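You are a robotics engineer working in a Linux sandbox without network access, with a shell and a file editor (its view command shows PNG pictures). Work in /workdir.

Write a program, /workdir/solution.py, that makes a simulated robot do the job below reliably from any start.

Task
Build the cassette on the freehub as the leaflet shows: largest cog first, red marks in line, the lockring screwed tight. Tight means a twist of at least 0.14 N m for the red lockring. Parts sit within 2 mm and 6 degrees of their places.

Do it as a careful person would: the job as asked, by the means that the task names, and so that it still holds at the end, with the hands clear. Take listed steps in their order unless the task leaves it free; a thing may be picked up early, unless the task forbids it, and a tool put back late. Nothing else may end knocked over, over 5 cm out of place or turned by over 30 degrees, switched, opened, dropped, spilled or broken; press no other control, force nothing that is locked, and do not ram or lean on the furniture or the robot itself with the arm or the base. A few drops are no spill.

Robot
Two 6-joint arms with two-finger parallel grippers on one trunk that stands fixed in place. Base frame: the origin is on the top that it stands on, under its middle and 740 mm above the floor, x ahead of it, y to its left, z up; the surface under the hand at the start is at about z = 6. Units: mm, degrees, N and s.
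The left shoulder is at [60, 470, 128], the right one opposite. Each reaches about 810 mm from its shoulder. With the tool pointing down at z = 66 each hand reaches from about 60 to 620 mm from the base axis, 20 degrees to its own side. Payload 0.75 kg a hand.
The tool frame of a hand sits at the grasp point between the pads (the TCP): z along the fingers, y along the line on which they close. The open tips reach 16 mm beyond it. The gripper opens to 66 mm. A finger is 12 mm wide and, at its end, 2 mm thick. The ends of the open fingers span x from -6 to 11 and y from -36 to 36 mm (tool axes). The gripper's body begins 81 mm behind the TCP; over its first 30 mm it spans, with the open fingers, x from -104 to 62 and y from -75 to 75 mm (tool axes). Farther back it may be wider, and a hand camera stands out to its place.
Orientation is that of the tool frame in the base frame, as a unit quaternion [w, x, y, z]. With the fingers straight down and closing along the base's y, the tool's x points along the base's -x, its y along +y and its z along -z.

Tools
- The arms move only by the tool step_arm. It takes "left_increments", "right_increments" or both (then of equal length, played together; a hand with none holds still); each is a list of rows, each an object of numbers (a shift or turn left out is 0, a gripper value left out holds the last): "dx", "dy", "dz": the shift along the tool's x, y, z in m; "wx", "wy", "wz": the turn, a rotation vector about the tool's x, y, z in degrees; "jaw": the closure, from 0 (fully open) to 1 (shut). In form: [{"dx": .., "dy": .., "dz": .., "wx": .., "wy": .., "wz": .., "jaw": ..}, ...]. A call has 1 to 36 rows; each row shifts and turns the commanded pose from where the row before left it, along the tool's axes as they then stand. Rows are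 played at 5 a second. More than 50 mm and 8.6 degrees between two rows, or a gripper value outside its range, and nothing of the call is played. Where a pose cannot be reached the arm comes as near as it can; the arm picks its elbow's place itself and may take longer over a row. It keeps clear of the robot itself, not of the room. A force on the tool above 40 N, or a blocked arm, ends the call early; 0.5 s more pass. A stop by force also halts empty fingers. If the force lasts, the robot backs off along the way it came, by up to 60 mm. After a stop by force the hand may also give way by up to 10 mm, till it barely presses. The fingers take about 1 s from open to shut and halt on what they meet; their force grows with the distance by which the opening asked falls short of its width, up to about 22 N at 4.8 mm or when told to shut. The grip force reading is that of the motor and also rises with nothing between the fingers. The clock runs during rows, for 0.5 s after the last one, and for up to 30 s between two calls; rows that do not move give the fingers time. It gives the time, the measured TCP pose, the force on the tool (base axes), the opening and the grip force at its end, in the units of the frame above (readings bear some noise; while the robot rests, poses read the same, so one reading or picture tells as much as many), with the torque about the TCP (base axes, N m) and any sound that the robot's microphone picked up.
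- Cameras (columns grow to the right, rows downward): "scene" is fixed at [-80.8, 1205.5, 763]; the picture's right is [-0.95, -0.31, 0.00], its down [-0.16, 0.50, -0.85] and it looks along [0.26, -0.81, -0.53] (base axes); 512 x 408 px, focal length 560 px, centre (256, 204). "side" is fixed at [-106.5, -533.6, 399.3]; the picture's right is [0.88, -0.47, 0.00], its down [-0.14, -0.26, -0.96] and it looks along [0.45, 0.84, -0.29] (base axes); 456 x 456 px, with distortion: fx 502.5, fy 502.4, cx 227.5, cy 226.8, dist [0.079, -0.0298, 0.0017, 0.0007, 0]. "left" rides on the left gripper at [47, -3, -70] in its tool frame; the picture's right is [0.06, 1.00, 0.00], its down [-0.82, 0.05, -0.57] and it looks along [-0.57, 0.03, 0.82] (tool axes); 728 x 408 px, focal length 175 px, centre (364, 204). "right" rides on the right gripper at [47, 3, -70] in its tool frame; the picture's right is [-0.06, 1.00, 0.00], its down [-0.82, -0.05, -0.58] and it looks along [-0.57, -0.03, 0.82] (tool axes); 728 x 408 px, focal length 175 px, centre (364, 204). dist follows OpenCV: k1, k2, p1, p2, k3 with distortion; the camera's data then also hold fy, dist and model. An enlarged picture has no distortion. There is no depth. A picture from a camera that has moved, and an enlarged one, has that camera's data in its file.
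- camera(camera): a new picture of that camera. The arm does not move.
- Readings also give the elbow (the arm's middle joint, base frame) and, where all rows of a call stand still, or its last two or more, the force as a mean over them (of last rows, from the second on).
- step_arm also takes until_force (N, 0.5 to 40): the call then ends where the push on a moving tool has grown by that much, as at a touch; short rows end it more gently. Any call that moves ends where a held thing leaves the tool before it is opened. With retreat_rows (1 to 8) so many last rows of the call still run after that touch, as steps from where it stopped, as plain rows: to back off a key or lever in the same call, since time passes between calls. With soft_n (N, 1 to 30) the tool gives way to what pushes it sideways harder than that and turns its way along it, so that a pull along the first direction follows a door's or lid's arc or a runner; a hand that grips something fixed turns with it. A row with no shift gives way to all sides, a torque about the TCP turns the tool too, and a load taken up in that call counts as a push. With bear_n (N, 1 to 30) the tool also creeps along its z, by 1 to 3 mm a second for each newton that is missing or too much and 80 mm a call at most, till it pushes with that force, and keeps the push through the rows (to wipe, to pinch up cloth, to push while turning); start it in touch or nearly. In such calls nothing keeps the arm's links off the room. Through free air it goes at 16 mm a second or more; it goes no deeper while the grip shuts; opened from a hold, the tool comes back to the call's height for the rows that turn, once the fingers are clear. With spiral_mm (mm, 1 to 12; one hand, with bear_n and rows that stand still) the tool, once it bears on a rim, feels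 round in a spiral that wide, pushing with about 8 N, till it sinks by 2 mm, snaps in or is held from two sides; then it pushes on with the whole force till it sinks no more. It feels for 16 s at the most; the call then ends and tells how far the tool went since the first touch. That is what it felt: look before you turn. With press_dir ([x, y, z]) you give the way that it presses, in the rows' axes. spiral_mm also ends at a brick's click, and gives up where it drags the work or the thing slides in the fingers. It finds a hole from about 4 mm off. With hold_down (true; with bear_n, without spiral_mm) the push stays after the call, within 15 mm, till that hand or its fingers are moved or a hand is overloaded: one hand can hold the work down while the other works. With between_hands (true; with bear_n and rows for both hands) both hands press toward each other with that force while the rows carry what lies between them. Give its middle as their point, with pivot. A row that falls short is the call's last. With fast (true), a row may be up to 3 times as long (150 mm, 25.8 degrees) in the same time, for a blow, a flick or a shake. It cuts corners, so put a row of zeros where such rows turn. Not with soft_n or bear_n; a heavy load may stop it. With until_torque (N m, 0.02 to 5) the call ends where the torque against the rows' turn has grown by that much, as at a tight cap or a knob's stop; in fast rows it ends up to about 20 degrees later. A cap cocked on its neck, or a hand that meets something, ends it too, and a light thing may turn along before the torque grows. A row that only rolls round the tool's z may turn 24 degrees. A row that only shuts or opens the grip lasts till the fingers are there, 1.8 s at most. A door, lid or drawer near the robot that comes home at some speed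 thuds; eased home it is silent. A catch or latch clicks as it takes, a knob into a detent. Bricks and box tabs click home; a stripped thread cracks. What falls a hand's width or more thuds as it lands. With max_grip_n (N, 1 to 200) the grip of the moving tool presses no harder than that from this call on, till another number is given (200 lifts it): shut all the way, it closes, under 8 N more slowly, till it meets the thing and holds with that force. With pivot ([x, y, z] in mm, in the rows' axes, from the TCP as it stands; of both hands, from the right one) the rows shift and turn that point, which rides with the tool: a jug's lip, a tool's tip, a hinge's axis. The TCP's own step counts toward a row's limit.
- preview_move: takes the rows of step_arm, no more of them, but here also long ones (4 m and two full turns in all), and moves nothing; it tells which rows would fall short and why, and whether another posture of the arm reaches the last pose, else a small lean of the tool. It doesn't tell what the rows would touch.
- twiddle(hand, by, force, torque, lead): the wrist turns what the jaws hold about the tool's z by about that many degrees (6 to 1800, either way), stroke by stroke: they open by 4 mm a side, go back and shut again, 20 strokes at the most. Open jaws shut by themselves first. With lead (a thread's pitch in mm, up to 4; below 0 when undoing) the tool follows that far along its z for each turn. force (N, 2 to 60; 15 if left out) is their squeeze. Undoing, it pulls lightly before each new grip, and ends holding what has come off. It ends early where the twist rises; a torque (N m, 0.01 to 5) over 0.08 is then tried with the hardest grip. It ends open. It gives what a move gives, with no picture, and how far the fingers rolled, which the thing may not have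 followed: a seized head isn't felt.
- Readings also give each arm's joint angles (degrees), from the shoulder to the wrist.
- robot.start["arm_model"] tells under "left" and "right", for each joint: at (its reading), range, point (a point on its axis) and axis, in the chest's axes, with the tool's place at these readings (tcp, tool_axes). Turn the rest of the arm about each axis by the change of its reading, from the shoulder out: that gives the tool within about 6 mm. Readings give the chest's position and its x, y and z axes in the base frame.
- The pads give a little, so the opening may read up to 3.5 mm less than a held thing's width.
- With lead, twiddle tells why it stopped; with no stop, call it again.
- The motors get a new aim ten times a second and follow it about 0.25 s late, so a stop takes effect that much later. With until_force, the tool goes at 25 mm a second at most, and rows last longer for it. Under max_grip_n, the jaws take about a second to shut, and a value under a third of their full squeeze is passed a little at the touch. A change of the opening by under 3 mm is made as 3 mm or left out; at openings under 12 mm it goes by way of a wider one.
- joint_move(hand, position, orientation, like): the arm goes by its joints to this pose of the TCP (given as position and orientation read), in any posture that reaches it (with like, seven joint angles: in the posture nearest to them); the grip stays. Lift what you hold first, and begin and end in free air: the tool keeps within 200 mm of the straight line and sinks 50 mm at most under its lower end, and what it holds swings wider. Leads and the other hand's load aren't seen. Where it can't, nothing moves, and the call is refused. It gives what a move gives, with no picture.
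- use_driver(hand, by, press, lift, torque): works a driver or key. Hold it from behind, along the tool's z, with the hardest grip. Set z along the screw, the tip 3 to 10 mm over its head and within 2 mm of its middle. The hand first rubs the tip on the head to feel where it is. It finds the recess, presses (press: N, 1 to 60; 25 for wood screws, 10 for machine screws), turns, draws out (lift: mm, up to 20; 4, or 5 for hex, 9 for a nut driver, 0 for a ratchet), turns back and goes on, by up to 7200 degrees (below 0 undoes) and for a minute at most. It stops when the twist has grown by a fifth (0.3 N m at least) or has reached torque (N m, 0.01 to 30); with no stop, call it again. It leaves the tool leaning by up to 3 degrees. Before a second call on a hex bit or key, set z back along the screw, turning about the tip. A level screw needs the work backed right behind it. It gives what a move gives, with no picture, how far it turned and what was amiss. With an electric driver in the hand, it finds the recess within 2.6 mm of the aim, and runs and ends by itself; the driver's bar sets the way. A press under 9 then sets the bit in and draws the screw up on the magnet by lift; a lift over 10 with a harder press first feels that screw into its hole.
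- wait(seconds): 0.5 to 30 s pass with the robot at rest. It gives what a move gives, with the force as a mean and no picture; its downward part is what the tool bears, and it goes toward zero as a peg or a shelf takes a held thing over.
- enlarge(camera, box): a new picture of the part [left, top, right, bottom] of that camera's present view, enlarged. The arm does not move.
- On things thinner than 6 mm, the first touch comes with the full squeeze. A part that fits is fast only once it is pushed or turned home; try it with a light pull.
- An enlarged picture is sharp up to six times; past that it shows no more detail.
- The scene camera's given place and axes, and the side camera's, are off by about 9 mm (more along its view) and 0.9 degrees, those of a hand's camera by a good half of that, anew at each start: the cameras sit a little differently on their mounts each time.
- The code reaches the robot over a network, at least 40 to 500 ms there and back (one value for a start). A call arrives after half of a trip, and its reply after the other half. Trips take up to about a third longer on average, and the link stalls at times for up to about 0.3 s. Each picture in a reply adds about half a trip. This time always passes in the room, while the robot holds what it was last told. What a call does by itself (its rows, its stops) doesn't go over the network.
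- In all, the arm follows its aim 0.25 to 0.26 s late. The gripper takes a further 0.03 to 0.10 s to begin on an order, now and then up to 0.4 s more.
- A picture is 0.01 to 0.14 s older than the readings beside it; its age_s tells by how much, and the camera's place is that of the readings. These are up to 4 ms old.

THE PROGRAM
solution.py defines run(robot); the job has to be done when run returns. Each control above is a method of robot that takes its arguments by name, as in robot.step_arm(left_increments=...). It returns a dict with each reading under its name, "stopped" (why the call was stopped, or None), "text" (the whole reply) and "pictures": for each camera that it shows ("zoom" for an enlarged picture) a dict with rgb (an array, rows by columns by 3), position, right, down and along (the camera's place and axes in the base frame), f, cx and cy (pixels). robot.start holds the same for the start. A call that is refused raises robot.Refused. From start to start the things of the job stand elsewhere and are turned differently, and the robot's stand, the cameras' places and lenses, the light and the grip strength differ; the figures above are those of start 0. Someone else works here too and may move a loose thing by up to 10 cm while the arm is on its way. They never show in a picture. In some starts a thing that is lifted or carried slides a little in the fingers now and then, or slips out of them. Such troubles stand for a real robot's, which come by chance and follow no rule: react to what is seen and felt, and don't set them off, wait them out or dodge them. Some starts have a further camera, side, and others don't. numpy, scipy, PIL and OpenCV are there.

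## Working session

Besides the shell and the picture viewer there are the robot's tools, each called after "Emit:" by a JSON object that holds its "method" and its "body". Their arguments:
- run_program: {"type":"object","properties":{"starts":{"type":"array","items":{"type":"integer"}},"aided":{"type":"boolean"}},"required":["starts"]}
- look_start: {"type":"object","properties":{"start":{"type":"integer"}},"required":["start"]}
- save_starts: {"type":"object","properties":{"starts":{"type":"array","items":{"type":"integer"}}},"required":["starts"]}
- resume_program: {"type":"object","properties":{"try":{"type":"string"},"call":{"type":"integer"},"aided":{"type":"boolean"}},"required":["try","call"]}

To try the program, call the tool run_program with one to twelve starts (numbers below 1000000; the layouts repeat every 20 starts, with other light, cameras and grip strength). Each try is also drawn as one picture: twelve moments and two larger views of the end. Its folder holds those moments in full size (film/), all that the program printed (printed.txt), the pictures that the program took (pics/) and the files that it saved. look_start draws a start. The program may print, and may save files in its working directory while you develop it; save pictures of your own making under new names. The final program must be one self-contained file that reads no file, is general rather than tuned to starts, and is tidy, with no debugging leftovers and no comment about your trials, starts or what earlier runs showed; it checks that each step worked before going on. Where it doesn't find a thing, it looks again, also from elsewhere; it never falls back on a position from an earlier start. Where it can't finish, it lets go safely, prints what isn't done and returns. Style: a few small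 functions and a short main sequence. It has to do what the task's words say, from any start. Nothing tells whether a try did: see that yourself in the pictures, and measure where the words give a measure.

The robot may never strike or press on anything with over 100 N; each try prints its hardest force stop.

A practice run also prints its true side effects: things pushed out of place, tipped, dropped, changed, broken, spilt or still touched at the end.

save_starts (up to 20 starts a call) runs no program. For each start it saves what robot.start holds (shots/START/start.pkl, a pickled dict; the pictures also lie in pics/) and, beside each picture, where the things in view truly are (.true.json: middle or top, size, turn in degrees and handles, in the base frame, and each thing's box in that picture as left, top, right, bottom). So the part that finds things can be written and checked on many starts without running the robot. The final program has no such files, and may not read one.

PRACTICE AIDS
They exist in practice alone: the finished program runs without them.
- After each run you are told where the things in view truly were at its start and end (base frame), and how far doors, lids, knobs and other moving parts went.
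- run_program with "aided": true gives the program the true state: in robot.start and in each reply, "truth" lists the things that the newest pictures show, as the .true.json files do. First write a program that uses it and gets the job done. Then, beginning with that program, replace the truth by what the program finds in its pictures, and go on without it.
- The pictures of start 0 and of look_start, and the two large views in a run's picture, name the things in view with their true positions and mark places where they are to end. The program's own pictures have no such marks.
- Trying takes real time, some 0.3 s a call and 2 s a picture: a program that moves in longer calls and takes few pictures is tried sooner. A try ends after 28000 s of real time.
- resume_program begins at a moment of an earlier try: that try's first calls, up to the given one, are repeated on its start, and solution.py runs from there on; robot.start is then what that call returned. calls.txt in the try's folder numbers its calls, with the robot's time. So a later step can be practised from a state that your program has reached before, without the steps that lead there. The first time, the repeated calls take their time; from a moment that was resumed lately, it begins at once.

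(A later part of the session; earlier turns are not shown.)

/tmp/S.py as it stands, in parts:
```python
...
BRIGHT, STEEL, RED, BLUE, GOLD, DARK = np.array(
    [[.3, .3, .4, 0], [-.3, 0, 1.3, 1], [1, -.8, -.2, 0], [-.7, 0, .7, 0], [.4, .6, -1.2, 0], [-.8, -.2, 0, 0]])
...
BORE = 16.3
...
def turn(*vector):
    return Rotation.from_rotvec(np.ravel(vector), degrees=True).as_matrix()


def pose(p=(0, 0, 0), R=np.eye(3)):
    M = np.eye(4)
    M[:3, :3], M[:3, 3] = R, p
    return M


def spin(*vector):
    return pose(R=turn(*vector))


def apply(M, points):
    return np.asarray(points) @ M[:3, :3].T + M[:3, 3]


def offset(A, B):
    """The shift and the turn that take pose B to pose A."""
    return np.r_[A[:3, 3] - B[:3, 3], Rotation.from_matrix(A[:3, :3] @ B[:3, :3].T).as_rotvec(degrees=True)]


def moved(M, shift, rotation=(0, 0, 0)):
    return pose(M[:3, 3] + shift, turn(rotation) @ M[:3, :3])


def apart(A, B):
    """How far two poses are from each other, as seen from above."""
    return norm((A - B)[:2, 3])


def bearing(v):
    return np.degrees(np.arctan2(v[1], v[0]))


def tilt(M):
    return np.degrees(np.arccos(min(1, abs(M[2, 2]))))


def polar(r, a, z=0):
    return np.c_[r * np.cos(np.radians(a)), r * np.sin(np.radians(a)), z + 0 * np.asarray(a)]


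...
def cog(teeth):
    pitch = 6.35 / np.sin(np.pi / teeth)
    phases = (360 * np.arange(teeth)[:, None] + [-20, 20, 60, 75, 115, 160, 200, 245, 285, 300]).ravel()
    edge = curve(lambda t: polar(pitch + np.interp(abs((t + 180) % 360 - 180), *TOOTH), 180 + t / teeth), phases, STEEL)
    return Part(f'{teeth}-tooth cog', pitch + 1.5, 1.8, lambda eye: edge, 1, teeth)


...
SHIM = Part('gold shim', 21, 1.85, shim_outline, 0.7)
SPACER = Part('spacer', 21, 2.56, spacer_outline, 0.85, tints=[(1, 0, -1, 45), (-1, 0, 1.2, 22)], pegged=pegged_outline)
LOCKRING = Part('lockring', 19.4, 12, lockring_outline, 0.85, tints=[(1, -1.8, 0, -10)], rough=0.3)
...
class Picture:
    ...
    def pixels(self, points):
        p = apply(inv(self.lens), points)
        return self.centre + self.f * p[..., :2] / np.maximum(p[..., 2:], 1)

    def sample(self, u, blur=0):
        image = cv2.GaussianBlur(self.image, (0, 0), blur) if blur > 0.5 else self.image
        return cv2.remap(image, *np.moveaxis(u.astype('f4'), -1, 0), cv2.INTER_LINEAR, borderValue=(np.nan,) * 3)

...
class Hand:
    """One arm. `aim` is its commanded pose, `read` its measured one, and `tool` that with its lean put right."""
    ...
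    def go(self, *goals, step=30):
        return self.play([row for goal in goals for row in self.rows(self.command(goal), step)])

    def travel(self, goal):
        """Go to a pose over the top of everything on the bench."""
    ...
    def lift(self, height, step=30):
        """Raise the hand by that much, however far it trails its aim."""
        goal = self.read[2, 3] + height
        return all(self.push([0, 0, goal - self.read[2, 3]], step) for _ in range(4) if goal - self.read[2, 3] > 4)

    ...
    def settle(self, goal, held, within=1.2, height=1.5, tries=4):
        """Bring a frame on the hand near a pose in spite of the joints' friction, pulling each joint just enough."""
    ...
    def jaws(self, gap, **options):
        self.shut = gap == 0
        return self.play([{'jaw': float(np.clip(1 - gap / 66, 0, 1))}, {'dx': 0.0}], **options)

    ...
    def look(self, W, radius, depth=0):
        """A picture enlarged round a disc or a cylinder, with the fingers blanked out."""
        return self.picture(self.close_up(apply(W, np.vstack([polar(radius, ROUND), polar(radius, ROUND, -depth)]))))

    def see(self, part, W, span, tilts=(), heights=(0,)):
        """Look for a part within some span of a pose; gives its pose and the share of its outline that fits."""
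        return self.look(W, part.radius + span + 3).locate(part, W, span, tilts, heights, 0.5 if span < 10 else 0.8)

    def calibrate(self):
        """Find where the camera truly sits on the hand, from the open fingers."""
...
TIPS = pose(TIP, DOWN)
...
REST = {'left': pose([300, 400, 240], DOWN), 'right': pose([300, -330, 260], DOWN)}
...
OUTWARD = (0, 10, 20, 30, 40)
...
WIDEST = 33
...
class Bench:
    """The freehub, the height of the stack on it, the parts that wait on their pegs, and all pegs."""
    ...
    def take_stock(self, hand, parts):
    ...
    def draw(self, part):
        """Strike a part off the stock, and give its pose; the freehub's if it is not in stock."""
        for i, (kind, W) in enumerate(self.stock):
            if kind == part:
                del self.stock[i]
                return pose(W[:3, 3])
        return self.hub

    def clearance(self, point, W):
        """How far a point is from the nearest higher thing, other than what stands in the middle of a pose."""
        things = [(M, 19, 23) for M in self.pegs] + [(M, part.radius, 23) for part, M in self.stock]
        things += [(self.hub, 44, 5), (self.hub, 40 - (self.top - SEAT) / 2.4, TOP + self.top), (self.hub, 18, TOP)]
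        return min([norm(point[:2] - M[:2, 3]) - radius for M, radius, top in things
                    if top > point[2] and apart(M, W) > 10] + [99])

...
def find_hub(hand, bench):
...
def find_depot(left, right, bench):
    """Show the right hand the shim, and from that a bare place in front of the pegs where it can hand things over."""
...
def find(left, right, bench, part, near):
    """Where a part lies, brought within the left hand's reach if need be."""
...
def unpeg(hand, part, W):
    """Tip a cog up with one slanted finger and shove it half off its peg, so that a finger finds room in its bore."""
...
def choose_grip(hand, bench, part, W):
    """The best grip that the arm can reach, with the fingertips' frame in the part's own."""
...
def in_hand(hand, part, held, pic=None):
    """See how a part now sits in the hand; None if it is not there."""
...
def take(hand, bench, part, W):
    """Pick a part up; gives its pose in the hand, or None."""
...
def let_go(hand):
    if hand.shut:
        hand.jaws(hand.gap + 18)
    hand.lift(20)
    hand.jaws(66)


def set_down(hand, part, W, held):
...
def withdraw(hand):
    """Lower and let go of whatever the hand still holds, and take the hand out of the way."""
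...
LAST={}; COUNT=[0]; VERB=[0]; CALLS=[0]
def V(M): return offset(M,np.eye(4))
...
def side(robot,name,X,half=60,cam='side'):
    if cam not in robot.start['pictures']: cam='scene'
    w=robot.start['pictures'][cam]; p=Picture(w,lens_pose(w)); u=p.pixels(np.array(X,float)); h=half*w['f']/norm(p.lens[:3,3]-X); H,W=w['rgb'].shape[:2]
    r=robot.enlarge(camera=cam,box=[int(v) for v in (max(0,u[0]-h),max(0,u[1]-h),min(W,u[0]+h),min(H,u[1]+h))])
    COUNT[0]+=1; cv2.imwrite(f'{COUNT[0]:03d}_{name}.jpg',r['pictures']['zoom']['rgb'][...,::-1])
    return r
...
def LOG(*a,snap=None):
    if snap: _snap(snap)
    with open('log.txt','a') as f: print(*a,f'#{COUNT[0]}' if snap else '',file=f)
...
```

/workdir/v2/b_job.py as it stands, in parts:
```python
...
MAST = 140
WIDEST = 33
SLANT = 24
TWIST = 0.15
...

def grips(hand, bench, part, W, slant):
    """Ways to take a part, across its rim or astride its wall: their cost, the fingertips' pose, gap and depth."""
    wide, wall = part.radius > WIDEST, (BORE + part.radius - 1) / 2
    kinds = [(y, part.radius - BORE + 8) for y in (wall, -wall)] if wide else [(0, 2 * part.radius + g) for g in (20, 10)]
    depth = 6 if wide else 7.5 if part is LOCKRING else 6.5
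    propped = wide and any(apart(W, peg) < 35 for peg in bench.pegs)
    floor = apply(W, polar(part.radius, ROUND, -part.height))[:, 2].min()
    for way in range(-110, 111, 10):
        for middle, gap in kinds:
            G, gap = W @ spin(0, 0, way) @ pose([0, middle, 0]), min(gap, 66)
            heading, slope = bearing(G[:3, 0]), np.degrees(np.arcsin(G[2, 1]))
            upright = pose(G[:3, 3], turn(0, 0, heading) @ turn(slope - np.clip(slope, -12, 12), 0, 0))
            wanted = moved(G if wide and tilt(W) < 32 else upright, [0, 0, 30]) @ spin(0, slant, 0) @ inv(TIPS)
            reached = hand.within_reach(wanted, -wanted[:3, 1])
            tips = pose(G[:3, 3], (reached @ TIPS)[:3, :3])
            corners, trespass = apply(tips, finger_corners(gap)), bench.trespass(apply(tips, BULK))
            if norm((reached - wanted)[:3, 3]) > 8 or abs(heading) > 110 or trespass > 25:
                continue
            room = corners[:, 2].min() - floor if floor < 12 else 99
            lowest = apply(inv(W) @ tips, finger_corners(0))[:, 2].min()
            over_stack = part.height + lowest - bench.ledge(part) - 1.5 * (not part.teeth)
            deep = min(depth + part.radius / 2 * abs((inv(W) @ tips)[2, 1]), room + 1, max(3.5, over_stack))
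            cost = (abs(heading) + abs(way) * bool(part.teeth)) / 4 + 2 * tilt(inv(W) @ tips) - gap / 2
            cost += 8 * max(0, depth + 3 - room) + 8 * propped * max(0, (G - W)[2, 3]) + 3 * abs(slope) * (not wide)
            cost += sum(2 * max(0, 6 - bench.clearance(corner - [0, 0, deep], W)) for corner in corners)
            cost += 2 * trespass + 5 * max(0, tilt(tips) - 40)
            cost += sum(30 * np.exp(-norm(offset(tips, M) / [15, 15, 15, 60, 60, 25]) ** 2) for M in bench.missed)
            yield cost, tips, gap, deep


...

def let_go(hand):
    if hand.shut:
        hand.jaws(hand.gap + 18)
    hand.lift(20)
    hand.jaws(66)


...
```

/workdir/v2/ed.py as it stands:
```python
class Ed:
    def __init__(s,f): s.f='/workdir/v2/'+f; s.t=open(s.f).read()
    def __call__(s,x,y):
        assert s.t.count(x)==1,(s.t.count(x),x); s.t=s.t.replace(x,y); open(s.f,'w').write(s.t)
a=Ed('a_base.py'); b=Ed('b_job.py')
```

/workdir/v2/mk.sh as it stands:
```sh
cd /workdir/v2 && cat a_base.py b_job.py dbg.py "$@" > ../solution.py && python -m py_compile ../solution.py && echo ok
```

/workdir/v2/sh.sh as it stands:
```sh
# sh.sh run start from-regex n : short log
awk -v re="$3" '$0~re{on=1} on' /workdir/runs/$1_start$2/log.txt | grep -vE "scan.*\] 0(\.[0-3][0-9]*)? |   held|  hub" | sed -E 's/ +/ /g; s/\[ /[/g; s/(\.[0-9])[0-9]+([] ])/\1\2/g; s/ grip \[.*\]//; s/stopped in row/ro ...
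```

```bash
cd /workdir/v2 && python - <<'EOF'
from ed import *
# mark
a('''        if part.teeth:
            turns = 360 * np.arange(part.teeth) / part.teeth
            points = np.stack([polar(r, 180 + turns) for r in (19, 20, 21)])
            redness = np.nan_to_num(self.sample(self.pixels(apply(W, points))) @ RED[:3]).mean(0)
            W = W @ spin(0, 0, turns[redness.argmax()] * (redness.max() > 45))
        return W, share / part.clarity
''','''        return W @ spin(0, 0, part.teeth and self.mark(part, W) or 0), share / part.clarity

    def mark(self, part, W):
        """The turn that brings a cog's frame into line with its red mark; None if no mark shows."""
        turns = 360 * np.arange(part.teeth) / part.teeth
        points = np.stack([polar(r, 180 + turns) for r in (19, 20, 21)])
        redness = np.nan_to_num(self.sample(self.pixels(apply(W, points))) @ RED[:3]).mean(0)
        LOG('   red', round(redness.max()), round(np.sort(redness)[-2]))
        return turns[redness.argmax()] if redness.max() > 45 else None
''')
b('''(8, 10), (18, 11), (10, 18)):''','''(8, 10), (21, 11), (12, 18)):''')
b('''pose([0, -23 * side, -2], turn''','''pose([0, -25 * side, -2], turn''')
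b('''            tips = pose(G[:3, 3], (reached @ TIPS)[:3, :3])
''','''            tips = pose(apply(G, [-slant / 8, 0, 0]), (reached @ TIPS)[:3, :3])
''')
b('''8 * max(0, depth + 3 - room)''','''8 * max(0, depth + 1.5 - room)''')
b('''sum(2 * max(0, 6 - bench.clearance(corner - [0, 0, deep], W)) for corner in corners)''','''sum(4 * max(0, 6 - bench.clearance(corner - deep * W[:3, 2], W)) for corner in corners)''')
b('''def choose_grip(hand, bench, part, W):''','''def choose_grip(hand, bench, part, W, slants):''')
b('''    for slant in OUTWARD:
        for _, tips''','''    for slant in slants:
        for _, tips''')
b('''def take(hand, bench, part, W):''','''def take(hand, bench, part, W, slants=OUTWARD):''')
b('''choose_grip(hand, bench, part, W)
''','''choose_grip(hand, bench, part, W, slants)
''')
b('''def carry(hand, hub, part, held):''','''def tip_over(hand, spot):
    """Swing the hand almost level over a bare spot, which takes a cog held at a slant past upright, and let it fall."""
    outward = pose(spot[:3, 3], turn(0, 0, bearing(spot[:3, 3] - hand.shoulder)))
    at = lambda x, z, pitch: outward @ pose([x, 0, z], turn(0, -pitch, 0)) @ inv(TIPS)
    hand.travel(at(30, 120, 0))
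    hand.go(at(30, 90, 78), step=15)
    hand.settle(at(30, 58, 78) @ TIPS, TIPS, 3, 3)
    LOG('  tip', V(inv(outward) @ hand.tool @ TIPS), hand.gap, hand.joints, hand.force)
    LOG('  pic', side(hand.robot, 'tip', spot[:3, 3] + [0, 50, 50], 150, 'scene') and '')
    hand.jaws(hand.gap + 14)
    hand.go(at(-10, 65, 78), at(0, 120, 0), step=15)
    hand.jaws(66)


def turn_over(hand, bench, part, W):
    """Bring a cog that lies face down to the depot, or tip it over if it is there; gives where to look for it next."""
    there, spot = apart(W, bench.depot) < 60, pose(bench.depot[:3, 3] + [0, 0, part.height])
    held = take(hand, bench, part, W, (30,) if there else OUTWARD)
    if held is None:
        return W
    if there:
        tip_over(hand, spot)
    else:
        set_down(hand, part, spot, held @ spin(0, 0, -bearing((inv(TIPS) @ held)[:3, 0])))
    return spot


def carry(hand, hub, part, held):''')
b('''    W, hung, bench.missed = bench.draw(part), None, []
    for attempt in range(12):''','''    W = home = bench.draw(part)
    hung, bench.missed = None, []
    for attempt in range(16):''')
b('''            continue
        held = take(left, bench, part, W)
''','''            continue
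        if part.teeth and apart(W, home) > 40 and left.look(W, part.radius).mark(part, W) is None:
            W, hung = turn_over(left, bench, part, W), None
            continue
        held = take(left, bench, part, W)
''')
EOF
cat > x9.py <<'EOF'

def run(robot):
    left, right, bench = Hand(robot, 'left'), Hand(robot, 'right', 580), Bench()
    left.calibrate(); right.calibrate()
    right.travel(REST['right'])
    bench.hub = find_hub(left, bench)
    parts = [SHIM] + [part for teeth in range(19, 10, -1) for part in (cog(teeth), SPACER)][:-1]
    bench.take_stock(left, parts)
    find_depot(left, right, bench)
    n = [11, 19, 14, 17, 12, 16, 15, 18][int(robot.start['left_position'][0] * 10) % 8]
    part = [p for p in parts if p.teeth == n][0]
    try:
        W = bench.draw(part); bench.missed = []; flips = 0
        for attempt in range(9):
            LOG(part.name, attempt, left.reply['time'], CALLS[0])
            W = find(left, right, bench, part, W)
            peg = min(bench.pegs, key=lambda peg: apart(peg, W))
            if part.radius > WIDEST and apart(peg, W) < (25 if tilt(W) < 9 else 14):
                peg[:3, 3] = (W if tilt(W) < 9 else peg)[:3, 3]
                W = unpeg(left, part, W)
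                continue
            blank = left.look(W, part.radius).mark(part, W) is None
            print(part.name, attempt, 'blank', blank, V(W), 'depot', bench.depot[:3, 3])
            if attempt > 5: break
            W = turn_over(left, bench, part, W)
    except (Failure, robot.Refused) as failure:
        print('FAILED', failure)
    withdraw(right); withdraw(left)
EOF
sh mk.sh x9.py
```

```text
ok
```

Emit:
{"method": "run_program", "body": {"starts": [0,8,1]}}

```text
start 0: the program ran to its end; ended at 341 s after 267 calls; force stops 1, the hardest at 40 N; side effects: none; picture: runs/053_start0/film.png
truly, at the start (base frame, mm): gold base shim middle [295.0, 30.0, 21.0], turned -90.0 degrees; nineteen-tooth cog middle [245.0, 355.0, 21.0], turned -98.0 degrees; black cog spacer middle [225.0, 100.0, 21.0], turned -90.0 degrees; eighteen-tooth cog middle [455.0, 145.0, 21.0], turned -91.0 degrees; black cog spacer middle [225.0, 30.0, 21.0], turned -90.0 degrees; seventeen-tooth cog middle [350.0, 465.0, 21.0], turned -84.0 degrees; black cog spacer middle [225.0, -40.0, 21.0], turned -90.0 degrees; sixteen-tooth cog middle [455.0, 355.0, 21.0], turned -94.0 degrees; black cog spacer middle [295.0, 100.0, 21.0], turned -90.0 degrees; fifteen-tooth cog middle [455.0, 45.0, 21.0], turned -87.0 degrees; black cog spacer middle [295.0, -40.0, 21.0], turned -90.0 degrees; fourteen-tooth cog middle [455.0, 465.0, 21.0], turned -97.0 degrees; black cog spacer middle [365.0, 100.0, 21.0], turned -90.0 degrees; thirteen-tooth cog middle [245.0, 465.0, 21.0], turned -90.0 degrees; black cog spacer middle [365.0, 30.0, 21.0], turned -90.0 degrees; twelve-tooth cog middle [350.0, 355.0, 21.0], turned -83.0 degrees
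truly, at the end (base frame, mm): gold base shim middle [295.0, 30.0, 21.0], turned -90.0 degrees; nineteen-tooth cog middle [245.0, 355.0, 21.0], turned -98.0 degrees; black cog spacer middle [225.0, 100.0, 21.0], turned -90.0 degrees; eighteen-tooth cog middle [455.0, 145.0, 21.0], turned -91.0 degrees; black cog spacer middle [225.0, 30.0, 21.0], turned -90.0 degrees; seventeen-tooth cog middle [350.0, 465.0, 21.0], turned -84.0 degrees; black cog spacer middle [225.0, -40.0, 21.0], turned -90.0 degrees; sixteen-tooth cog middle [455.0, 355.0, 21.0], turned -94.0 degrees; black cog spacer middle [295.0, 100.0, 21.0], turned -90.0 degrees; fifteen-tooth cog middle [149.0, -46.0, 1.0], turned -125.0 degrees; black cog spacer middle [295.0, -40.0, 21.0], turned -90.0 degrees; fourteen-tooth cog middle [455.0, 465.0, 21.0], turned -97.0 degrees; black cog spacer middle [365.0, 100.0, 21.0], turned -90.0 degrees; thirteen-tooth cog middle [245.0, 465.0, 21.0], turned -90.0 degrees; black cog spacer middle [365.0, 30.0, 21.0], turned -90.0 degrees; twelve-tooth cog middle [350.0, 355.0, 21.0], turned -83.0 degrees
15-tooth cog 0 blank False [456.21  50.2   21.56  -0.6    0.31   5.46] depot [143.24  34.48  -2.72]
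15-tooth cog 1 blank False [144.91  35.46   5.22   0.89  -0.54  -1.65] depot [143.24  34.48  -2.72]
15-tooth cog 2 blank False [147.53  44.49   5.5    0.99  -0.47   0.6 ] depot [143.24  34.48  -2.72]
15-tooth cog 3 blank False [147.84  44.19   5.25   0.95  -0.41   0.58] depot [143.24  34.48  -2.72]
15-tooth cog 4 blank False [160.73 -36.85   5.89   0.87  -0.27 -22.34] depot [143.24  34.48  -2.72]
15-tooth cog 5 blank False [152.86 -33.28   6.06   0.95  -0.28 -27.68] depot [143.24  34.48  -2.72]
15-tooth cog 6 blank False [152.92 -37.47   6.27   0.93  -0.02 -32.14] depot [143.24  34.48  -2.72]

start 8: the program ran to its end; ended at 337 s after 242 calls; force stops 0; side effects: none; picture: runs/053_start8/film.png
truly, at the start (base frame, mm): gold base shim middle [245.0, 30.0, 21.0], turned -90.0 degrees; nineteen-tooth cog middle [195.0, 355.0, 21.0], turned -98.0 degrees; black cog spacer middle [175.0, 100.0, 21.0], turned -90.0 degrees; eighteen-tooth cog middle [405.0, 145.0, 21.0], turned -91.0 degrees; black cog spacer middle [175.0, 30.0, 21.0], turned -90.0 degrees; seventeen-tooth cog middle [300.0, 465.0, 21.0], turned -84.0 degrees; black cog spacer middle [175.0, -40.0, 21.0], turned -90.0 degrees; sixteen-tooth cog middle [405.0, 355.0, 21.0], turned -94.0 degrees; black cog spacer middle [245.0, 100.0, 21.0], turned -90.0 degrees; fifteen-tooth cog middle [405.0, 45.0, 21.0], turned -87.0 degrees; black cog spacer middle [245.0, -40.0, 21.0], turned -90.0 degrees; fourteen-tooth cog middle [405.0, 465.0, 21.0], turned -97.0 degrees; black cog spacer middle [315.0, 100.0, 21.0], turned -90.0 degrees; thirteen-tooth cog middle [195.0, 465.0, 21.0], turned -90.0 degrees; black cog spacer middle [315.0, 30.0, 21.0], turned -90.0 degrees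; twelve-tooth cog middle [300.0, 355.0, 21.0], turned -83.0 degrees
truly, at the end (base frame, mm): gold base shim middle [245.0, 30.0, 21.0], turned -90.0 degrees; nineteen-tooth cog middle [195.0, 355.0, 21.0], turned -98.0 degrees; black cog spacer middle [175.0, 100.0, 21.0], turned -90.0 degrees; eighteen-tooth cog middle [405.0, 145.0, 21.0], turned -91.0 degrees; black cog spacer middle [175.0, 30.0, 21.0], turned -90.0 degrees; seventeen-tooth cog middle [300.0, 465.0, 21.0], turned -84.0 degrees; black cog spacer middle [175.0, -40.0, 21.0], turned -90.0 degrees; sixteen-tooth cog middle [405.0, 355.0, 21.0], turned -94.0 degrees; black cog spacer middle [245.0, 100.0, 21.0], turned -90.0 degrees; fifteen-tooth cog middle [405.0, 45.0, 21.0], turned -87.0 degrees; black cog spacer middle [245.0, -40.0, 21.0], turned -90.0 degrees; fourteen-tooth cog middle [405.0, 465.0, 21.0], turned -97.0 degrees; black cog spacer middle [315.0, 100.0, 21.0], turned -90.0 degrees; thirteen-tooth cog middle [195.0, 465.0, 21.0], turned -90.0 degrees; black cog spacer middle [315.0, 30.0, 21.0], turned -90.0 degrees; twelve-tooth cog middle [300.0, 355.0, 21.0], turned -83.0 degrees
11-tooth cog 0 blank False [404.91 251.19  20.3    0.48   0.64  -6.36] depot [ 86.97 109.71  -3.68]
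11-tooth cog 1 blank False [ 89.54 107.36   1.83  -1.19  -0.55   0.08] depot [ 86.97 109.71  -3.68]
11-tooth cog 2 blank False [100.58  51.26   2.09  -0.56  -1.05 -85.08] depot [ 86.97 109.71  -3.68]
11-tooth cog 3 blank False [ 90.17 108.43   2.51  -0.99  -0.31   0.61] depot [ 86.97 109.71  -3.68]
11-tooth cog 4 blank False [ 90.76 108.36   1.85  -1.26  -0.48   0.71] depot [ 86.97 109.71  -3.68]
11-tooth cog 5 blank False [75.23 92.5   2.32 -0.78 -0.44 -5.27] depot [ 86.97 109.71  -3.68]
11-tooth cog 6 blank False [ 71.84  77.87   2.81  -0.69  -1.06 -85.69] depot [ 86.97 109.71  -3.68]

start 1: the program ran to its end; ended at 332 s after 227 calls; force stops 0; side effects: none; picture: runs/053_start1/film.png
truly, at the start (base frame, mm): gold base shim middle [295.0, -20.0, 21.0], turned -90.0 degrees; nineteen-tooth cog middle [245.0, 305.0, 21.0], turned -98.0 degrees; black cog spacer middle [225.0, 50.0, 21.0], turned -90.0 degrees; eighteen-tooth cog middle [455.0, 95.0, 21.0], turned -91.0 degrees; black cog spacer middle [225.0, -20.0, 21.0], turned -90.0 degrees; seventeen-tooth cog middle [350.0, 415.0, 21.0], turned -84.0 degrees; black cog spacer middle [225.0, -90.0, 21.0], turned -90.0 degrees; sixteen-tooth cog middle [455.0, 305.0, 21.0], turned -94.0 degrees; black cog spacer middle [295.0, 50.0, 21.0], turned -90.0 degrees; fifteen-tooth cog middle [455.0, -5.0, 21.0], turned -87.0 degrees; black cog spacer middle [295.0, -90.0, 21.0], turned -90.0 degrees; fourteen-tooth cog middle [455.0, 415.0, 21.0], turned -97.0 degrees; black cog spacer middle [365.0, 50.0, 21.0], turned -90.0 degrees; thirteen-tooth cog middle [245.0, 415.0, 21.0], turned -90.0 degrees; black cog spacer middle [365.0, -20.0, 21.0], turned -90.0 degrees; twelve-tooth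 cog middle [350.0, 305.0, 21.0], turned -83.0 degrees
truly, at the end (base frame, mm): gold base shim middle [295.0, -20.0, 21.0], turned -90.0 degrees; nineteen-tooth cog middle [245.0, 305.0, 21.0], turned -98.0 degrees; black cog spacer middle [225.0, 50.0, 21.0], turned -90.0 degrees; eighteen-tooth cog middle [137.0, 10.0, 1.0], turned -90.0 degrees; black cog spacer middle [225.0, -20.0, 21.0], turned -90.0 degrees; seventeen-tooth cog middle [350.0, 415.0, 21.0], turned -84.0 degrees; black cog spacer middle [225.0, -90.0, 21.0], turned -90.0 degrees; sixteen-tooth cog middle [455.0, 305.0, 21.0], turned -94.0 degrees; black cog spacer middle [295.0, 50.0, 21.0], turned -90.0 degrees; fifteen-tooth cog middle [455.0, -5.0, 21.0], turned -87.0 degrees; black cog spacer middle [295.0, -90.0, 21.0], turned -90.0 degrees; fourteen-tooth cog middle [455.0, 415.0, 21.0], turned -97.0 degrees; black cog spacer middle [365.0, 50.0, 21.0], turned -90.0 degrees; thirteen-tooth cog middle [245.0, 415.0, 21.0], turned -90.0 degrees; black cog spacer middle [365.0, -20.0, 21.0], turned -90.0 degrees; twelve-tooth cog middle [350.0, 305.0, 21.0], turned -83.0 degrees
18-tooth cog 1 blank False [437.46  81.58  21.8   12.89 -13.51  -2.31] depot [135.45  35.41  -3.72]
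18-tooth cog 2 blank False [136.34  33.1    5.57   1.89  -0.14  -1.13] depot [135.45  35.41  -3.72]
18-tooth cog 3 blank False [135.86  32.05   5.96   1.73  -0.08  -2.17] depot [135.45  35.41  -3.72]
18-tooth cog 4 blank False [133.26  34.3    5.92   1.71   0.07  -0.45] depot [135.45  35.41  -3.72]
18-tooth cog 5 blank False [130.56  26.52   5.34   1.86  -0.06  -3.84] depot [135.45  35.41  -3.72]
18-tooth cog 6 blank False [136.69  20.41   5.62   1.85  -0.18   1.26] depot [135.45  35.41  -3.72]
```

```bash
cd /workdir && for s in 0 8 1; do echo == $s; sh v2/sh.sh 053 $s 'cog [0-9] |down|lifted|no grip|tip|STOP|LAG|RENEW|REFUS|PREV' 200 | grep -v stock | cut -c1-190; done; ls runs/053_start*/*tip*
```

```text
== 0
15-tooth cog 0 68.9 18 
 red 172 11 
 found [456.2 50.2 21.5 -0.6 0.3 5.4] 1.0 #3
 red 174 12 
 red 174 13 
 near [456.9 51.6 20.6 -0.6 -0.0 5.9] 0.8 
 red 169 14 
 near [457.1 51.7 20.8 -0.5 -0.1 5.9] 0.8 #4
 down 6.7 [0.0 0.4 -0.1] [7.6 -10.1 -5.5] 
 red 131 14 
 lifted [1.8 -0. 6.2 -0.7 16.1 0.2] 0.8 62.1 #5
 red 76 12 
 set down [145.6 33.6 10.9 -0.0 -1.3 -0.5] [-0.5 7. 2. ] 62.1 
15-tooth cog 1 127.7 47 
 red 166 11 
 found [144.9 35.4 5.2 0.8 -0.5 -1.6] 1.0 #6
 red 153 10 
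 red 149 12 
 near [143.0 31.4 9.8 0.9 0.5 -2.6] 1.0 
 red 137 10 
 near [143.1 31.4 10.3 0.8 0.1 -2.7] 0.8 #7
 down 0.9 [8.3 2.9 -2.4] [-1.4 -12.2 10.9] 
 no grip 65.5 
15-tooth cog 2 162.8 74 
 red 165 11 
 found [147.5 44.4 5.5 0.9 -0.4 0.6 ] 1.0 #8
 red 163 11 
 red 140 11 
 near [146.3 39.4 10.2 0.8 0.2 -0.2] 0.9 
 red 144 11 
 near [146. 39.5 9.6 0.9 0.1 -0.3] 0.8 #9
 down 0.9 [11.0 1.7 -3.2 ] [-2. 1.9 3. ] 
 no grip 66.0 
15-tooth cog 3 198.3 101 
 red 168 11 
 found [147.8 44.1 5.2 0.9 -0.4 0.5] 1.0 #10
 red 167 10 
 red 140 11 
 near [146.8 41.7 10.3 1.0 -0.3 -0.2] 0.9 
 red 124 10 
 near [146.9 41.6 10.4 1.1 -0.5 -0.2] 0.8 #11
 down 0.9 [-0.7 1.5 -2.2 ] [-3.4 11. 4. ] 
 red 138 11 
 lifted [3.1 0.0 -0.2 -9.6 -28.7 37.4] 0.9 62.1 #12
 LAG left [-0.8 8.1 -5.6 -27.9 -4.2 1.0] [146.7 12.4 102.6 87.1 106.4 -41.2] [2.2 -13.1 -4.4] 
 LAG left [-0.2 11.6 -39.2 -27.6 -4.4 -0.1] [146.9 13.7 99.1 87.0 107.0 -41.0] [1.6 1.1 2.8] 
 tip [29. -0.4 80.4 0.9 -48.6 -0.3] 61.9 [78.6, 5.0, 0.0, 125.2, 36.4, 2.6, -35.6] [1.1 2. 1.6] 
 pic 
 LAG left [-1.8 14.1 42.4 47.6 10.0 -1.6] [145.9 16. 93.7 87.8 107.2 -40.6] [2.4 -1.3 3. ] 
15-tooth cog 4 254.9 141 
 PREVIEW [133.2 34.4 45. 0. 0. 0. ] row 1: the arm can't take that pose from this posture; short by 
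 PREVIEW [141.2 34.4 44.3 0. 10. 0. ] row 1: the arm can't take that pose from this posture; short b
 red 42 42 
 red 44 44 
 found [114.8 61.6 1.6 -9.2 43.7 -1.1] 0.0 #14
 red 116 -1 
 scan [160.7 -34.5 7.7 0.6 0.8 -23.6] 1.0 #15
 red 153 11 
 found [160.7 -36.8 5.8 0.8 -0.2 -22.3] 1.0 #16
 red 168 11 
 red 160 11 
 near [160.3 -37.6 6. 0.8 -0.1 -22.2] 0.9 
 red 172 11 
 near [160.0 -38.1 6.3 0.9 -0.3 -22.2] 0.8 #17
 down 3.3 [15.6 0.3 -2.0] [2.6 -9.6 12.2] 
 no grip 66.0 
15-tooth cog 5 298.7 167 
 red 157 10 
 found [152.8 -33.2 6.0 0.9 -0.2 -27.6] 0.9 #18
 red 156 11 
 red 135 10 
 near [152.6 -33.3 6.0 0.9 -0.2 -27.5] 0.9 
 red 139 10 
 near [152.5 -33.5 6.1 1.0 -0.2 -27.4] 0.8 #19
 STOP left row 2 (left hand): the force on the tool passed its limit at 40 N (the readings are from 
 down 3.3 [10.0 1.0 -2.6 ] [1.4 -4.8 1.7] 
 no grip 66.0 
15-tooth cog 6 331.0 191 
 red 166 11 
 found [152.9 -37.4 6.2 0.9 -0.0 -32.1] 1.0 #20
 red 164 11 
== 8
11-tooth cog 0 62.1 16 
 red 160 5 
 found [404.9 251.1 20.3 0.4 0.6 -6.3] 0.9 #3
 red 177 6 
 red 172 6 
 near [405.3 250.2 20.2 0.2 0.2 -6.6] 0.8 
 red 161 6 
 near [405.3 249.9 20.1 0.3 0.5 -6.6] 0.7 #4
 down 6.6 [-0.7 -0.0 0.1] [-3.3 1.5 3.1] 
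 red 163 7 
 lifted [-0.4 0.0 6.9 0.7 1.0 -0.2 ] 0.7 46.0 #5
 red 159 5 
 set down [87. 107.7 6.7 -0.5 -0.5 0.2] [-0.8 0.9 0.5] 46.0 
11-tooth cog 1 111.7 37 
 red 156 5 
 found [89.5 107.3 1.8 -1.1 -0.5 0.0] 0.9 #6
 red 156 5 
 red 138 4 
 near [86.3 112.5 -0.5 -1.6 0.1 -0.4] 0.8 
 red 150 4 
 near [85.9 112.5 -0.8 -1.8 0.6 -0.4] 0.6 #7
 down 0.8 [-1.5 -0.6 -3.4 ] [0.2 2. 7.3] 
 red 145 5 
 lifted [2.1 0.0 -1.3 -0.3 -30.0 0.1] 0.7 46.0 #8
 LAG left [-1.8 8.2 -9.1 -30.0 -1.5 -1.0] [89.9 87.3 105.1 96.0 101.5 -38.4] [0.5 -10.8 -2. ] 
 LAG left [-3.5 11.7 -44.3 -29.1 -1.8 -0.3] [90.6 88.2 102.7 95.8 101.5 -38.9] [-1.8 -0.3 3.7] 
 tip [30.6 2.5 88.0 0.5 -47.9 -0.1] 46.0 [86.5, -9.4, 0.0, 139.9, -34.6, 3.8, 33.5] [-1.5 0. 3.4] 
 pic 
 LAG left [-2. 15.3 35.7 47.9 3.8 1.8] [89.3 90. 99.5 96.1 101.4 -39.0] [-0.8 -1.7 1.8] 
11-tooth cog 2 153.1 61 
 red 36 35 
 red 36 35 
 found [89.5 75.4 -13.6 -1.4 45.1 13.3] 0.0 #10
 red 113 0 
 scan [94.3 60.0 0.2 -0.1 -0.2 -84.6] 1.0 #11
 red 139 5 
 found [100.5 51.2 2.0 -0.5 -1.0 -85.0] 0.9 #12
 red 141 4 
 PREVIEW [96.5 51.2 -9.1 0. 0. -75.0] row 1: the arm would meet the robot's body; short by 16.0 mm a
 PREVIEW [96.5 51.2 -9.1 0. 0. -65.0] row 1: the arm would meet the robot's body; short by 17.0 mm a
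 PREVIEW [96.5 51.2 -9.1 0. 0. -85.0] row 1: the arm would meet the robot's body; short by 14.0 mm a
 PREVIEW [96.5 51.2 -9.1 0. 0. -55.0] row 1: the arm would meet the robot's body; short by 15.0 mm a
 PREVIEW [96.5 51.2 -9.1 0. 0. -45.0] row 1: the arm would meet the robot's body; short by 12.0 mm a
 PREVIEW [96.5 51.2 -9.1 0. 0. -35.0] row 1: the arm would meet the robot's body; short by 8.0 mm an
 PREVIEW [96.2 52.4 -8.3 6.5 8.5 -74.8] row 1: the arm would meet the robot's body; short by 18.0 mm
 PREVIEW [96.0 52.4 -8.3 5.6 8.9 -64.9] row 1: the arm would meet the robot's body; short by 16.0 mm
 PREVIEW [96.4 52.5 -8.3 7.4 8.0 -84.8] row 1: the arm would meet the robot's body; short by 17.0 mm
 PREVIEW [95.8 52.2 -8.3 4.8 9.2 -54.9] row 1: the arm would meet the robot's body; short by 13.0 mm
 PREVIEW [95.6 52.1 -8.3 3.9 9.4 -44.9] row 1: the arm would meet the robot's body; short by 6.0 mm 
 red 179 5 
 near [100.7 53.5 1.1 -0.4 -1.0 -85.2] 0.6 
 red 156 4 
 near [100.6 53.5 0.6 -0.6 -1.2 -85.2] 0.6 #13
 down 2.4 [-0.8 0.1 -3.4] [0.1 1.7 9.5] 
 red 152 4 
 lifted [-2.6 0. -0.5 6.2 -9.8 -58.9] 0.7 46.0 #14
 red 142 4 
 set down [87.3 108.8 1.4 -0.7 0.1 0.0] [0.2 -0.1 13.8] 46.0 
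11-tooth cog 3 215.9 90 
 red 164 6 
 found [90.1 108.4 2.5 -0.9 -0.3 0.6] 0.9 #15
 red 161 5 
 red 145 4 
 near [87.3 113.0 -0.7 -0.8 0.4 0.1] 0.8 
 red 140 4 
 near [86.9 113.5 -0.7 -2.0 1.0 0.0] 0.7 #16
 down 0.7 [-0.5 2.7 -2.8] [0.7 0.7 8.2] 
 no grip 65.5 
11-tooth cog 4 244.1 108 
 red 153 4 
 found [90.7 108.3 1.8 -1.2 -0.4 0.7] 0.9 #17
 red 161 4 
 red 150 4 
 near [84.9 111.8 -0.5 -1.6 0.6 -0.0] 0.8 
 red 147 4 
 near [84.3 112.1 -0.9 -1.3 0.2 -0.1] 0.6 #18
 down 0.9 [-2.4 0.0 -4.1] [0.7 3.6 9.9] 
 no grip 0.0 
11-tooth cog 5 273.8 126 
 red 148 5 
 found [75.2 92.5 2.3 -0.7 -0.4 -5.2] 0.9 #19
 red 151 4 
 red 149 5 
 near [73.2 96.4 -0.4 -2.5 0.3 -5.8] 0.8 
 red 147 4 
 near [72.6 97.1 -0.7 -2.1 1.1 -5.8] 0.7 #20
 down 0.6 [-2.0 1.2 -3.2] [-0.6 0.2 6. ] 
 red 141 4 
 lifted [2.2 0.1 -1.3 -0.1 -31.0 -0.3] 0.7 46.0 #21
 STOP left row 14 (left hand): the held thing left the tool;  [89.0, 78.0, 125.1] 
 LAG left [-2.2 5.1 -7.0 -30.4 -2.4 -1.1] [90.3 90.4 103. 95.8 102.5 -38.8] [1.6 -9.3 -2.5] 
 LAG left [-2.5 8.8 -41.8 -29.4 -2.4 -0.2] [89.7 91.1 100.3 95.8 102.2 -39.3] [-3. -1.1 5.1] 
 tip [27.0 1.6 84.4 -0.0 -47.4 0.2] 0.0 [86.3, -9.4, 0.0, 140.5, -26.7, 3.5, 26.0] [-0.3 0.1 3.6] 
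 pic 
 LAG left [-2.4 12.8 38.4 47.3 3.3 1.1] [89.7 92.5 96.8 95.9 102.5 -39.0] [-1.7 -2.6 2.4] 
11-tooth cog 6 322.4 155 
 red 34 33 
 red 144 4 
 found [71.8 77.8 2.8 -0.6 -1.0 -85.6] 0.9 #23
 red 142 4 
== 1
18-tooth cog 0 75.1 19 
 red 157 8 
 found [454.2 100.3 23.8 -0.8 -0.5 -1.1] 1.0 #3
 red 149 7 
 under [0.6 0.3 -0.6 0.2 -0.1 -0.0] 
18-tooth cog 1 123.3 48 
 red 129 6 
 found [437.4 81.5 21.8 12.8 -13.5 -2.3] 0.9 #4
 red 131 6 
 red 126 7 
 near [436.8 85.6 17.7 14.0 -13.0 -1.2] 0.9 
 red 121 7 
 near [436.8 85.4 17.9 14.1 -13.0 -1.0] 0.9 #5
 down 6.0 [-0.8 0.2 -0.4] [4.5 -7.3 2.6] 
 red 87 7 
 lifted [0.1 -26.4 5.9 0.0 -0.0 -59.1] 0.8 21.1 #6
 red 88 7 
 set down [137.9 31.3 11.2 -0.9 -0.7 -0.4] [-2.2 10.9 -0.7] 21.1 
18-tooth cog 2 183.7 78 
 red 141 7 
 found [136.3 33.1 5.5 1.8 -0.1 -1.1] 1.0 #7
 red 135 6 
 red 120 2 
 near [136.9 24.1 12.8 -0.1 0.2 -0.8] 1.0 
 red 114 5 
 near [137.6 24.0 13.3 -0.2 0.0 -0.9] 0.9 #8
 down 1.9 [-1.2 1.0 -3.6] [-3.7 7.2 0.9] 
 STOP left row 3 (left hand): the held thing left the tool;  [148.4, 49.3, 29.3] 
 no grip 0.0 
18-tooth cog 3 217.7 98 
 red 135 6 
 found [135.8 32.0 5.9 1.7 -0.0 -2.1] 1.0 #9
 red 140 7 
 red 133 6 
 near [136.4 24.7 14.2 0.0 0.1 -2.5] 0.9 
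 red 126 5 
 near [136.3 24.6 14.3 -0.0 0.2 -2.4] 1.0 #10
 down 0.2 [-0.7 0.4 -1.7] [1.4 -0.6 4.9] 
 STOP left row 5 (left hand): the held thing left the tool;  [142.6, 0.6, 31.6] 
 no grip 0.0 
18-tooth cog 4 256.3 122 
 red 142 7 
 found [133.2 34.3 5.9 1.7 0.0 -0.4] 1.0 #11
 red 140 6 
 red 129 3 
 near [134.8 24.9 13.3 -0.2 0.2 -0.1] 1.0 
 red 114 6 
 near [134.7 24.9 13.5 -0.1 0.0 -0.1] 1.0 #12
 down 1.8 [-0.6 1.6 -3.3] [0.6 -2. -0.6] 
 STOP left row 1 (left hand): the held thing left the tool;  [143.9, 50.2, 29.5] 
 no grip 0.0 
18-tooth cog 5 289.2 142 
 red 145 7 
 found [130.5 26.5 5.3 1.8 -0.0 -3.8] 1.0 #13
 red 146 7 
 red 115 5 
 near [133.7 16.7 12.6 -0.1 -0.3 -3.5] 0.9 
 red 118 5 
 near [133.9 16.7 12.9 -0.0 -0.4 -3.5] 0.9 #14
 down 1.9 [-0.4 1.0 -3.6] [3.2 -6.4 2.5] 
 STOP left row 3 (left hand): the held thing left the tool;  [129.8, 43.0, 28.9] 
 no grip 0.0 
18-tooth cog 6 321.4 161 
 red 144 7 
 found [136.6 20.4 5.6 1.8 -0.1 1.2] 1.0 #15
 red 139 7 
runs/053_start0/013_tip.jpg
runs/053_start8/009_tip.jpg
runs/053_start8/022_tip.jpg
```

```bash
cd /workdir/v2 && python - <<'EOF'
from ed import *
import re
t=b.t
i,j=t.index('def tip_over('),t.index('def carry(')
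b(t[i:j],'''def turn_over(left, right, bench, part, held):
    """Pass a cog that is face down to the right hand, which takes it from its other side, and lay it on the depot."""
    left.travel(MEETING @ inv(squared(held)))
    facing = MEETING @ spin(180, 0, 0) @ spin(0, 0, 90)
    right.travel(facing @ pose([0, 0, 55]) @ inv(TIPS))
    W, share = right.see(part, facing, 25, (6, 12), (-12, -4, 4, 12))
    LOG('  facing', V(inv(facing) @ W), round(share, 2), left.joints, right.joints, snap='facing')
    middle, gap = holds(part, part.radius > SNUG)[0]
    grip = spin(0, 0, bearing((inv(W) @ facing)[:3, 0])) @ pose([0, middle, 0])
    taken = grasp(right, part, W, grip, gap, 6, 3) if share > 0.5 else None
    LOG('  taken', right.gap, left.gap, right.force, left.force)
    LOG('  pic', side(left.robot, 'meet', MEETING[:3, 3], 130, 'scene') and '')
    holder, other, held = (left, right, held) if taken is None else (right, left, taken)
    other.jaws(other.gap + 12 * other.shut)
    other.go(other.tool @ pose([0, 0, -60]))
    other.jaws(66)
    other.travel(REST[other.side])
    spot = pose(bench.depot[:3, 3] + [0, 0, part.height], turn(0, 0, 75 * (holder is right)))
    set_down(holder, part, spot, squared(held))
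    right.travel(REST['right'])
    return spot


''')
i,j=b.t.index('def take('),b.t.index('def let_go(')
b(b.t[i:j],'''def squared(held):
    """A part's pose in the hand, turned about its own axis into line with the fingers."""
    return held @ spin(0, 0, bearing((inv(held) @ TIPS)[:3, 0]))


def grasp(hand, part, W, grip, gap, depth, slack):
    """Close in on a part, looking again on the way, and shut the fingers; gives its pose in the hand, or None."""
    over = lambda up, aside=0: W @ pose([*(-aside * grip[:2, 0]), up]) @ grip
    hand.go(over(30) @ inv(TIPS))
    hand.jaws(gap)
    for up, span, tilts, heights in ((14, 9, (5, 10), (-4, 0, 4)), (7, 3, (), (0,))):
        hand.settle(over(up), TIPS)
        seen, share = hand.see(part, W, span, tilts, heights)
        if share < 0.5:
            seen, share = hand.see(part, W, 20, (10,), (-8, 0, 8))
        LOG('  near', V(seen), round(share, 2), 'grip', V(grip), snap='near' if up == 7 or share < 0.6 else None)
        if share < 0.5:
            return None
        W = seen if part.teeth else seen @ spin(0, 0, bearing(W[:3, 0]) - bearing(seen[:3, 0]))
    if part.radius > SNUG and gap > 2 * SNUG:
        hand.settle(over(6, 16), TIPS, 1.5, 2, 3)
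        hand.settle(over(-depth, 16), TIPS, 1, 1)
    hand.settle(over(-depth), TIPS, 1, 0.7, 11)
    LOG('  down', round(depth, 1), offset(over(-depth), hand.tool @ TIPS)[:3], hand.force)
    if norm((over(-depth) - hand.tool @ TIPS)[:3, 3]) < slack:
        hand.jaws(0, max_grip_n=200)
    return inv(hand.tool) @ W if hand.shut and hand.gap > 10 else None


def take(hand, bench, part, W):
    """Pick a part up; gives its pose in the hand, or None."""
    grip, gap, depth = choose_grip(hand, bench, part, W)
    held, origin = grasp(hand, part, W, grip, gap, depth, 4 + len(bench.missed)), hand.tool
    if held is not None and hand.lift(22, 5):
        held = in_hand(hand, part, held)
        if held is not None:
            LOG('  lifted', V(inv(TIPS) @ held), round(LAST['q'], 2), hand.gap, snap='lifted')
            return held if part.teeth else squared(held)
        hand.go(moved(origin, [0, 0, 6]))
    LOG('  no grip', hand.gap)
    bench.missed.append(W @ grip)
    let_go(hand)


''')
b('''def choose_grip(hand, bench, part, W, slants):''','''def choose_grip(hand, bench, part, W):''')
b('''    for slant in slants:
''','''    for slant in OUTWARD:
''')
b('''            tips = pose(apply(G, [-slant / 8, 0, 0]), (reached @ TIPS)[:3, :3])
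''','''            tips = pose(G[:3, 3], (reached @ TIPS)[:3, :3])
''')
b('''def grips(hand, bench, part, W, slant):
    """Ways to take a part, across its rim or astride its wall: their cost, the fingertips' pose, gap and depth."""
    wide, wall = part.radius > WIDEST, (BORE + part.radius - 1) / 2
    kinds = [(y, part.radius - BORE + 8) for y in (wall, -wall)] if wide else [(0, 2 * part.radius + g) for g in (20, 10)]
    depth = 6 if wide else 7.5 if part is LOCKRING else 6.5
    propped = wide and any(apart(W, peg) < 35 for peg in bench.pegs)
''','''def holds(part, wide):
    """Where the middle between the fingers may lie, and their gap: astride a wide part's wall, or else across it."""
    if wide:
        return [(side * (BORE + part.radius - 1) / 2, part.radius - BORE + 8) for side in (1, -1)]
    return [(0, min(66, 2 * part.radius + room)) for room in (20, 10)]


def grips(hand, bench, part, W, slant):
    """Ways to take a part: their cost, the fingertips' pose, their gap, and how deep they go."""
    propped = any(apart(W, M) < 35 for M in bench.pegs + [bench.hub])
    wide = part.radius > (WIDEST if propped else SNUG)
    depth = 6 if wide else 7.5 if part is LOCKRING else 6.5
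''')
b('''        for middle, gap in kinds:
            G, gap = W @ spin(0, 0, way) @ pose([0, middle, 0]), min(gap, 66)
''','''        for middle, gap in holds(part, wide):
            G = W @ spin(0, 0, way) @ pose([0, middle, 0])
''')
b('''8 * propped * max(0, (G - W)[2, 3])''','''8 * propped * max(0, (G - W)[2, 3])''')
b('''WIDEST = 33
''','''WIDEST, SNUG = 33, 29
MEETING = pose([280, 0, 230], turn(-90, 0, 0))
''')
b('''        if part.teeth and apart(W, home) > 40 and left.look(W, part.radius).mark(part, W) is None:
            W, hung = turn_over(left, bench, part, W), None
            continue
        held = take(left, bench, part, W)
''','''        face_down = part.teeth and apart(W, home) > 40 and left.look(W, part.radius).mark(part, W) is None
        held = take(left, bench, part, W)
        if held is not None and face_down:
            W, hung = turn_over(left, right, bench, part, held), None
            continue
''')
t=open('x9.py').read()
t=t.replace('''            W = turn_over(left, bench, part, W)
''','''            held = take(left, bench, part, W)
            if held is not None:
                W = turn_over(left, right, bench, part, held); bench.missed = []
''').replace('attempt > 5','attempt > 4')
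open('x9.py','w').write(t)
EOF
sh mk.sh x9.py
```

```text
ok
```

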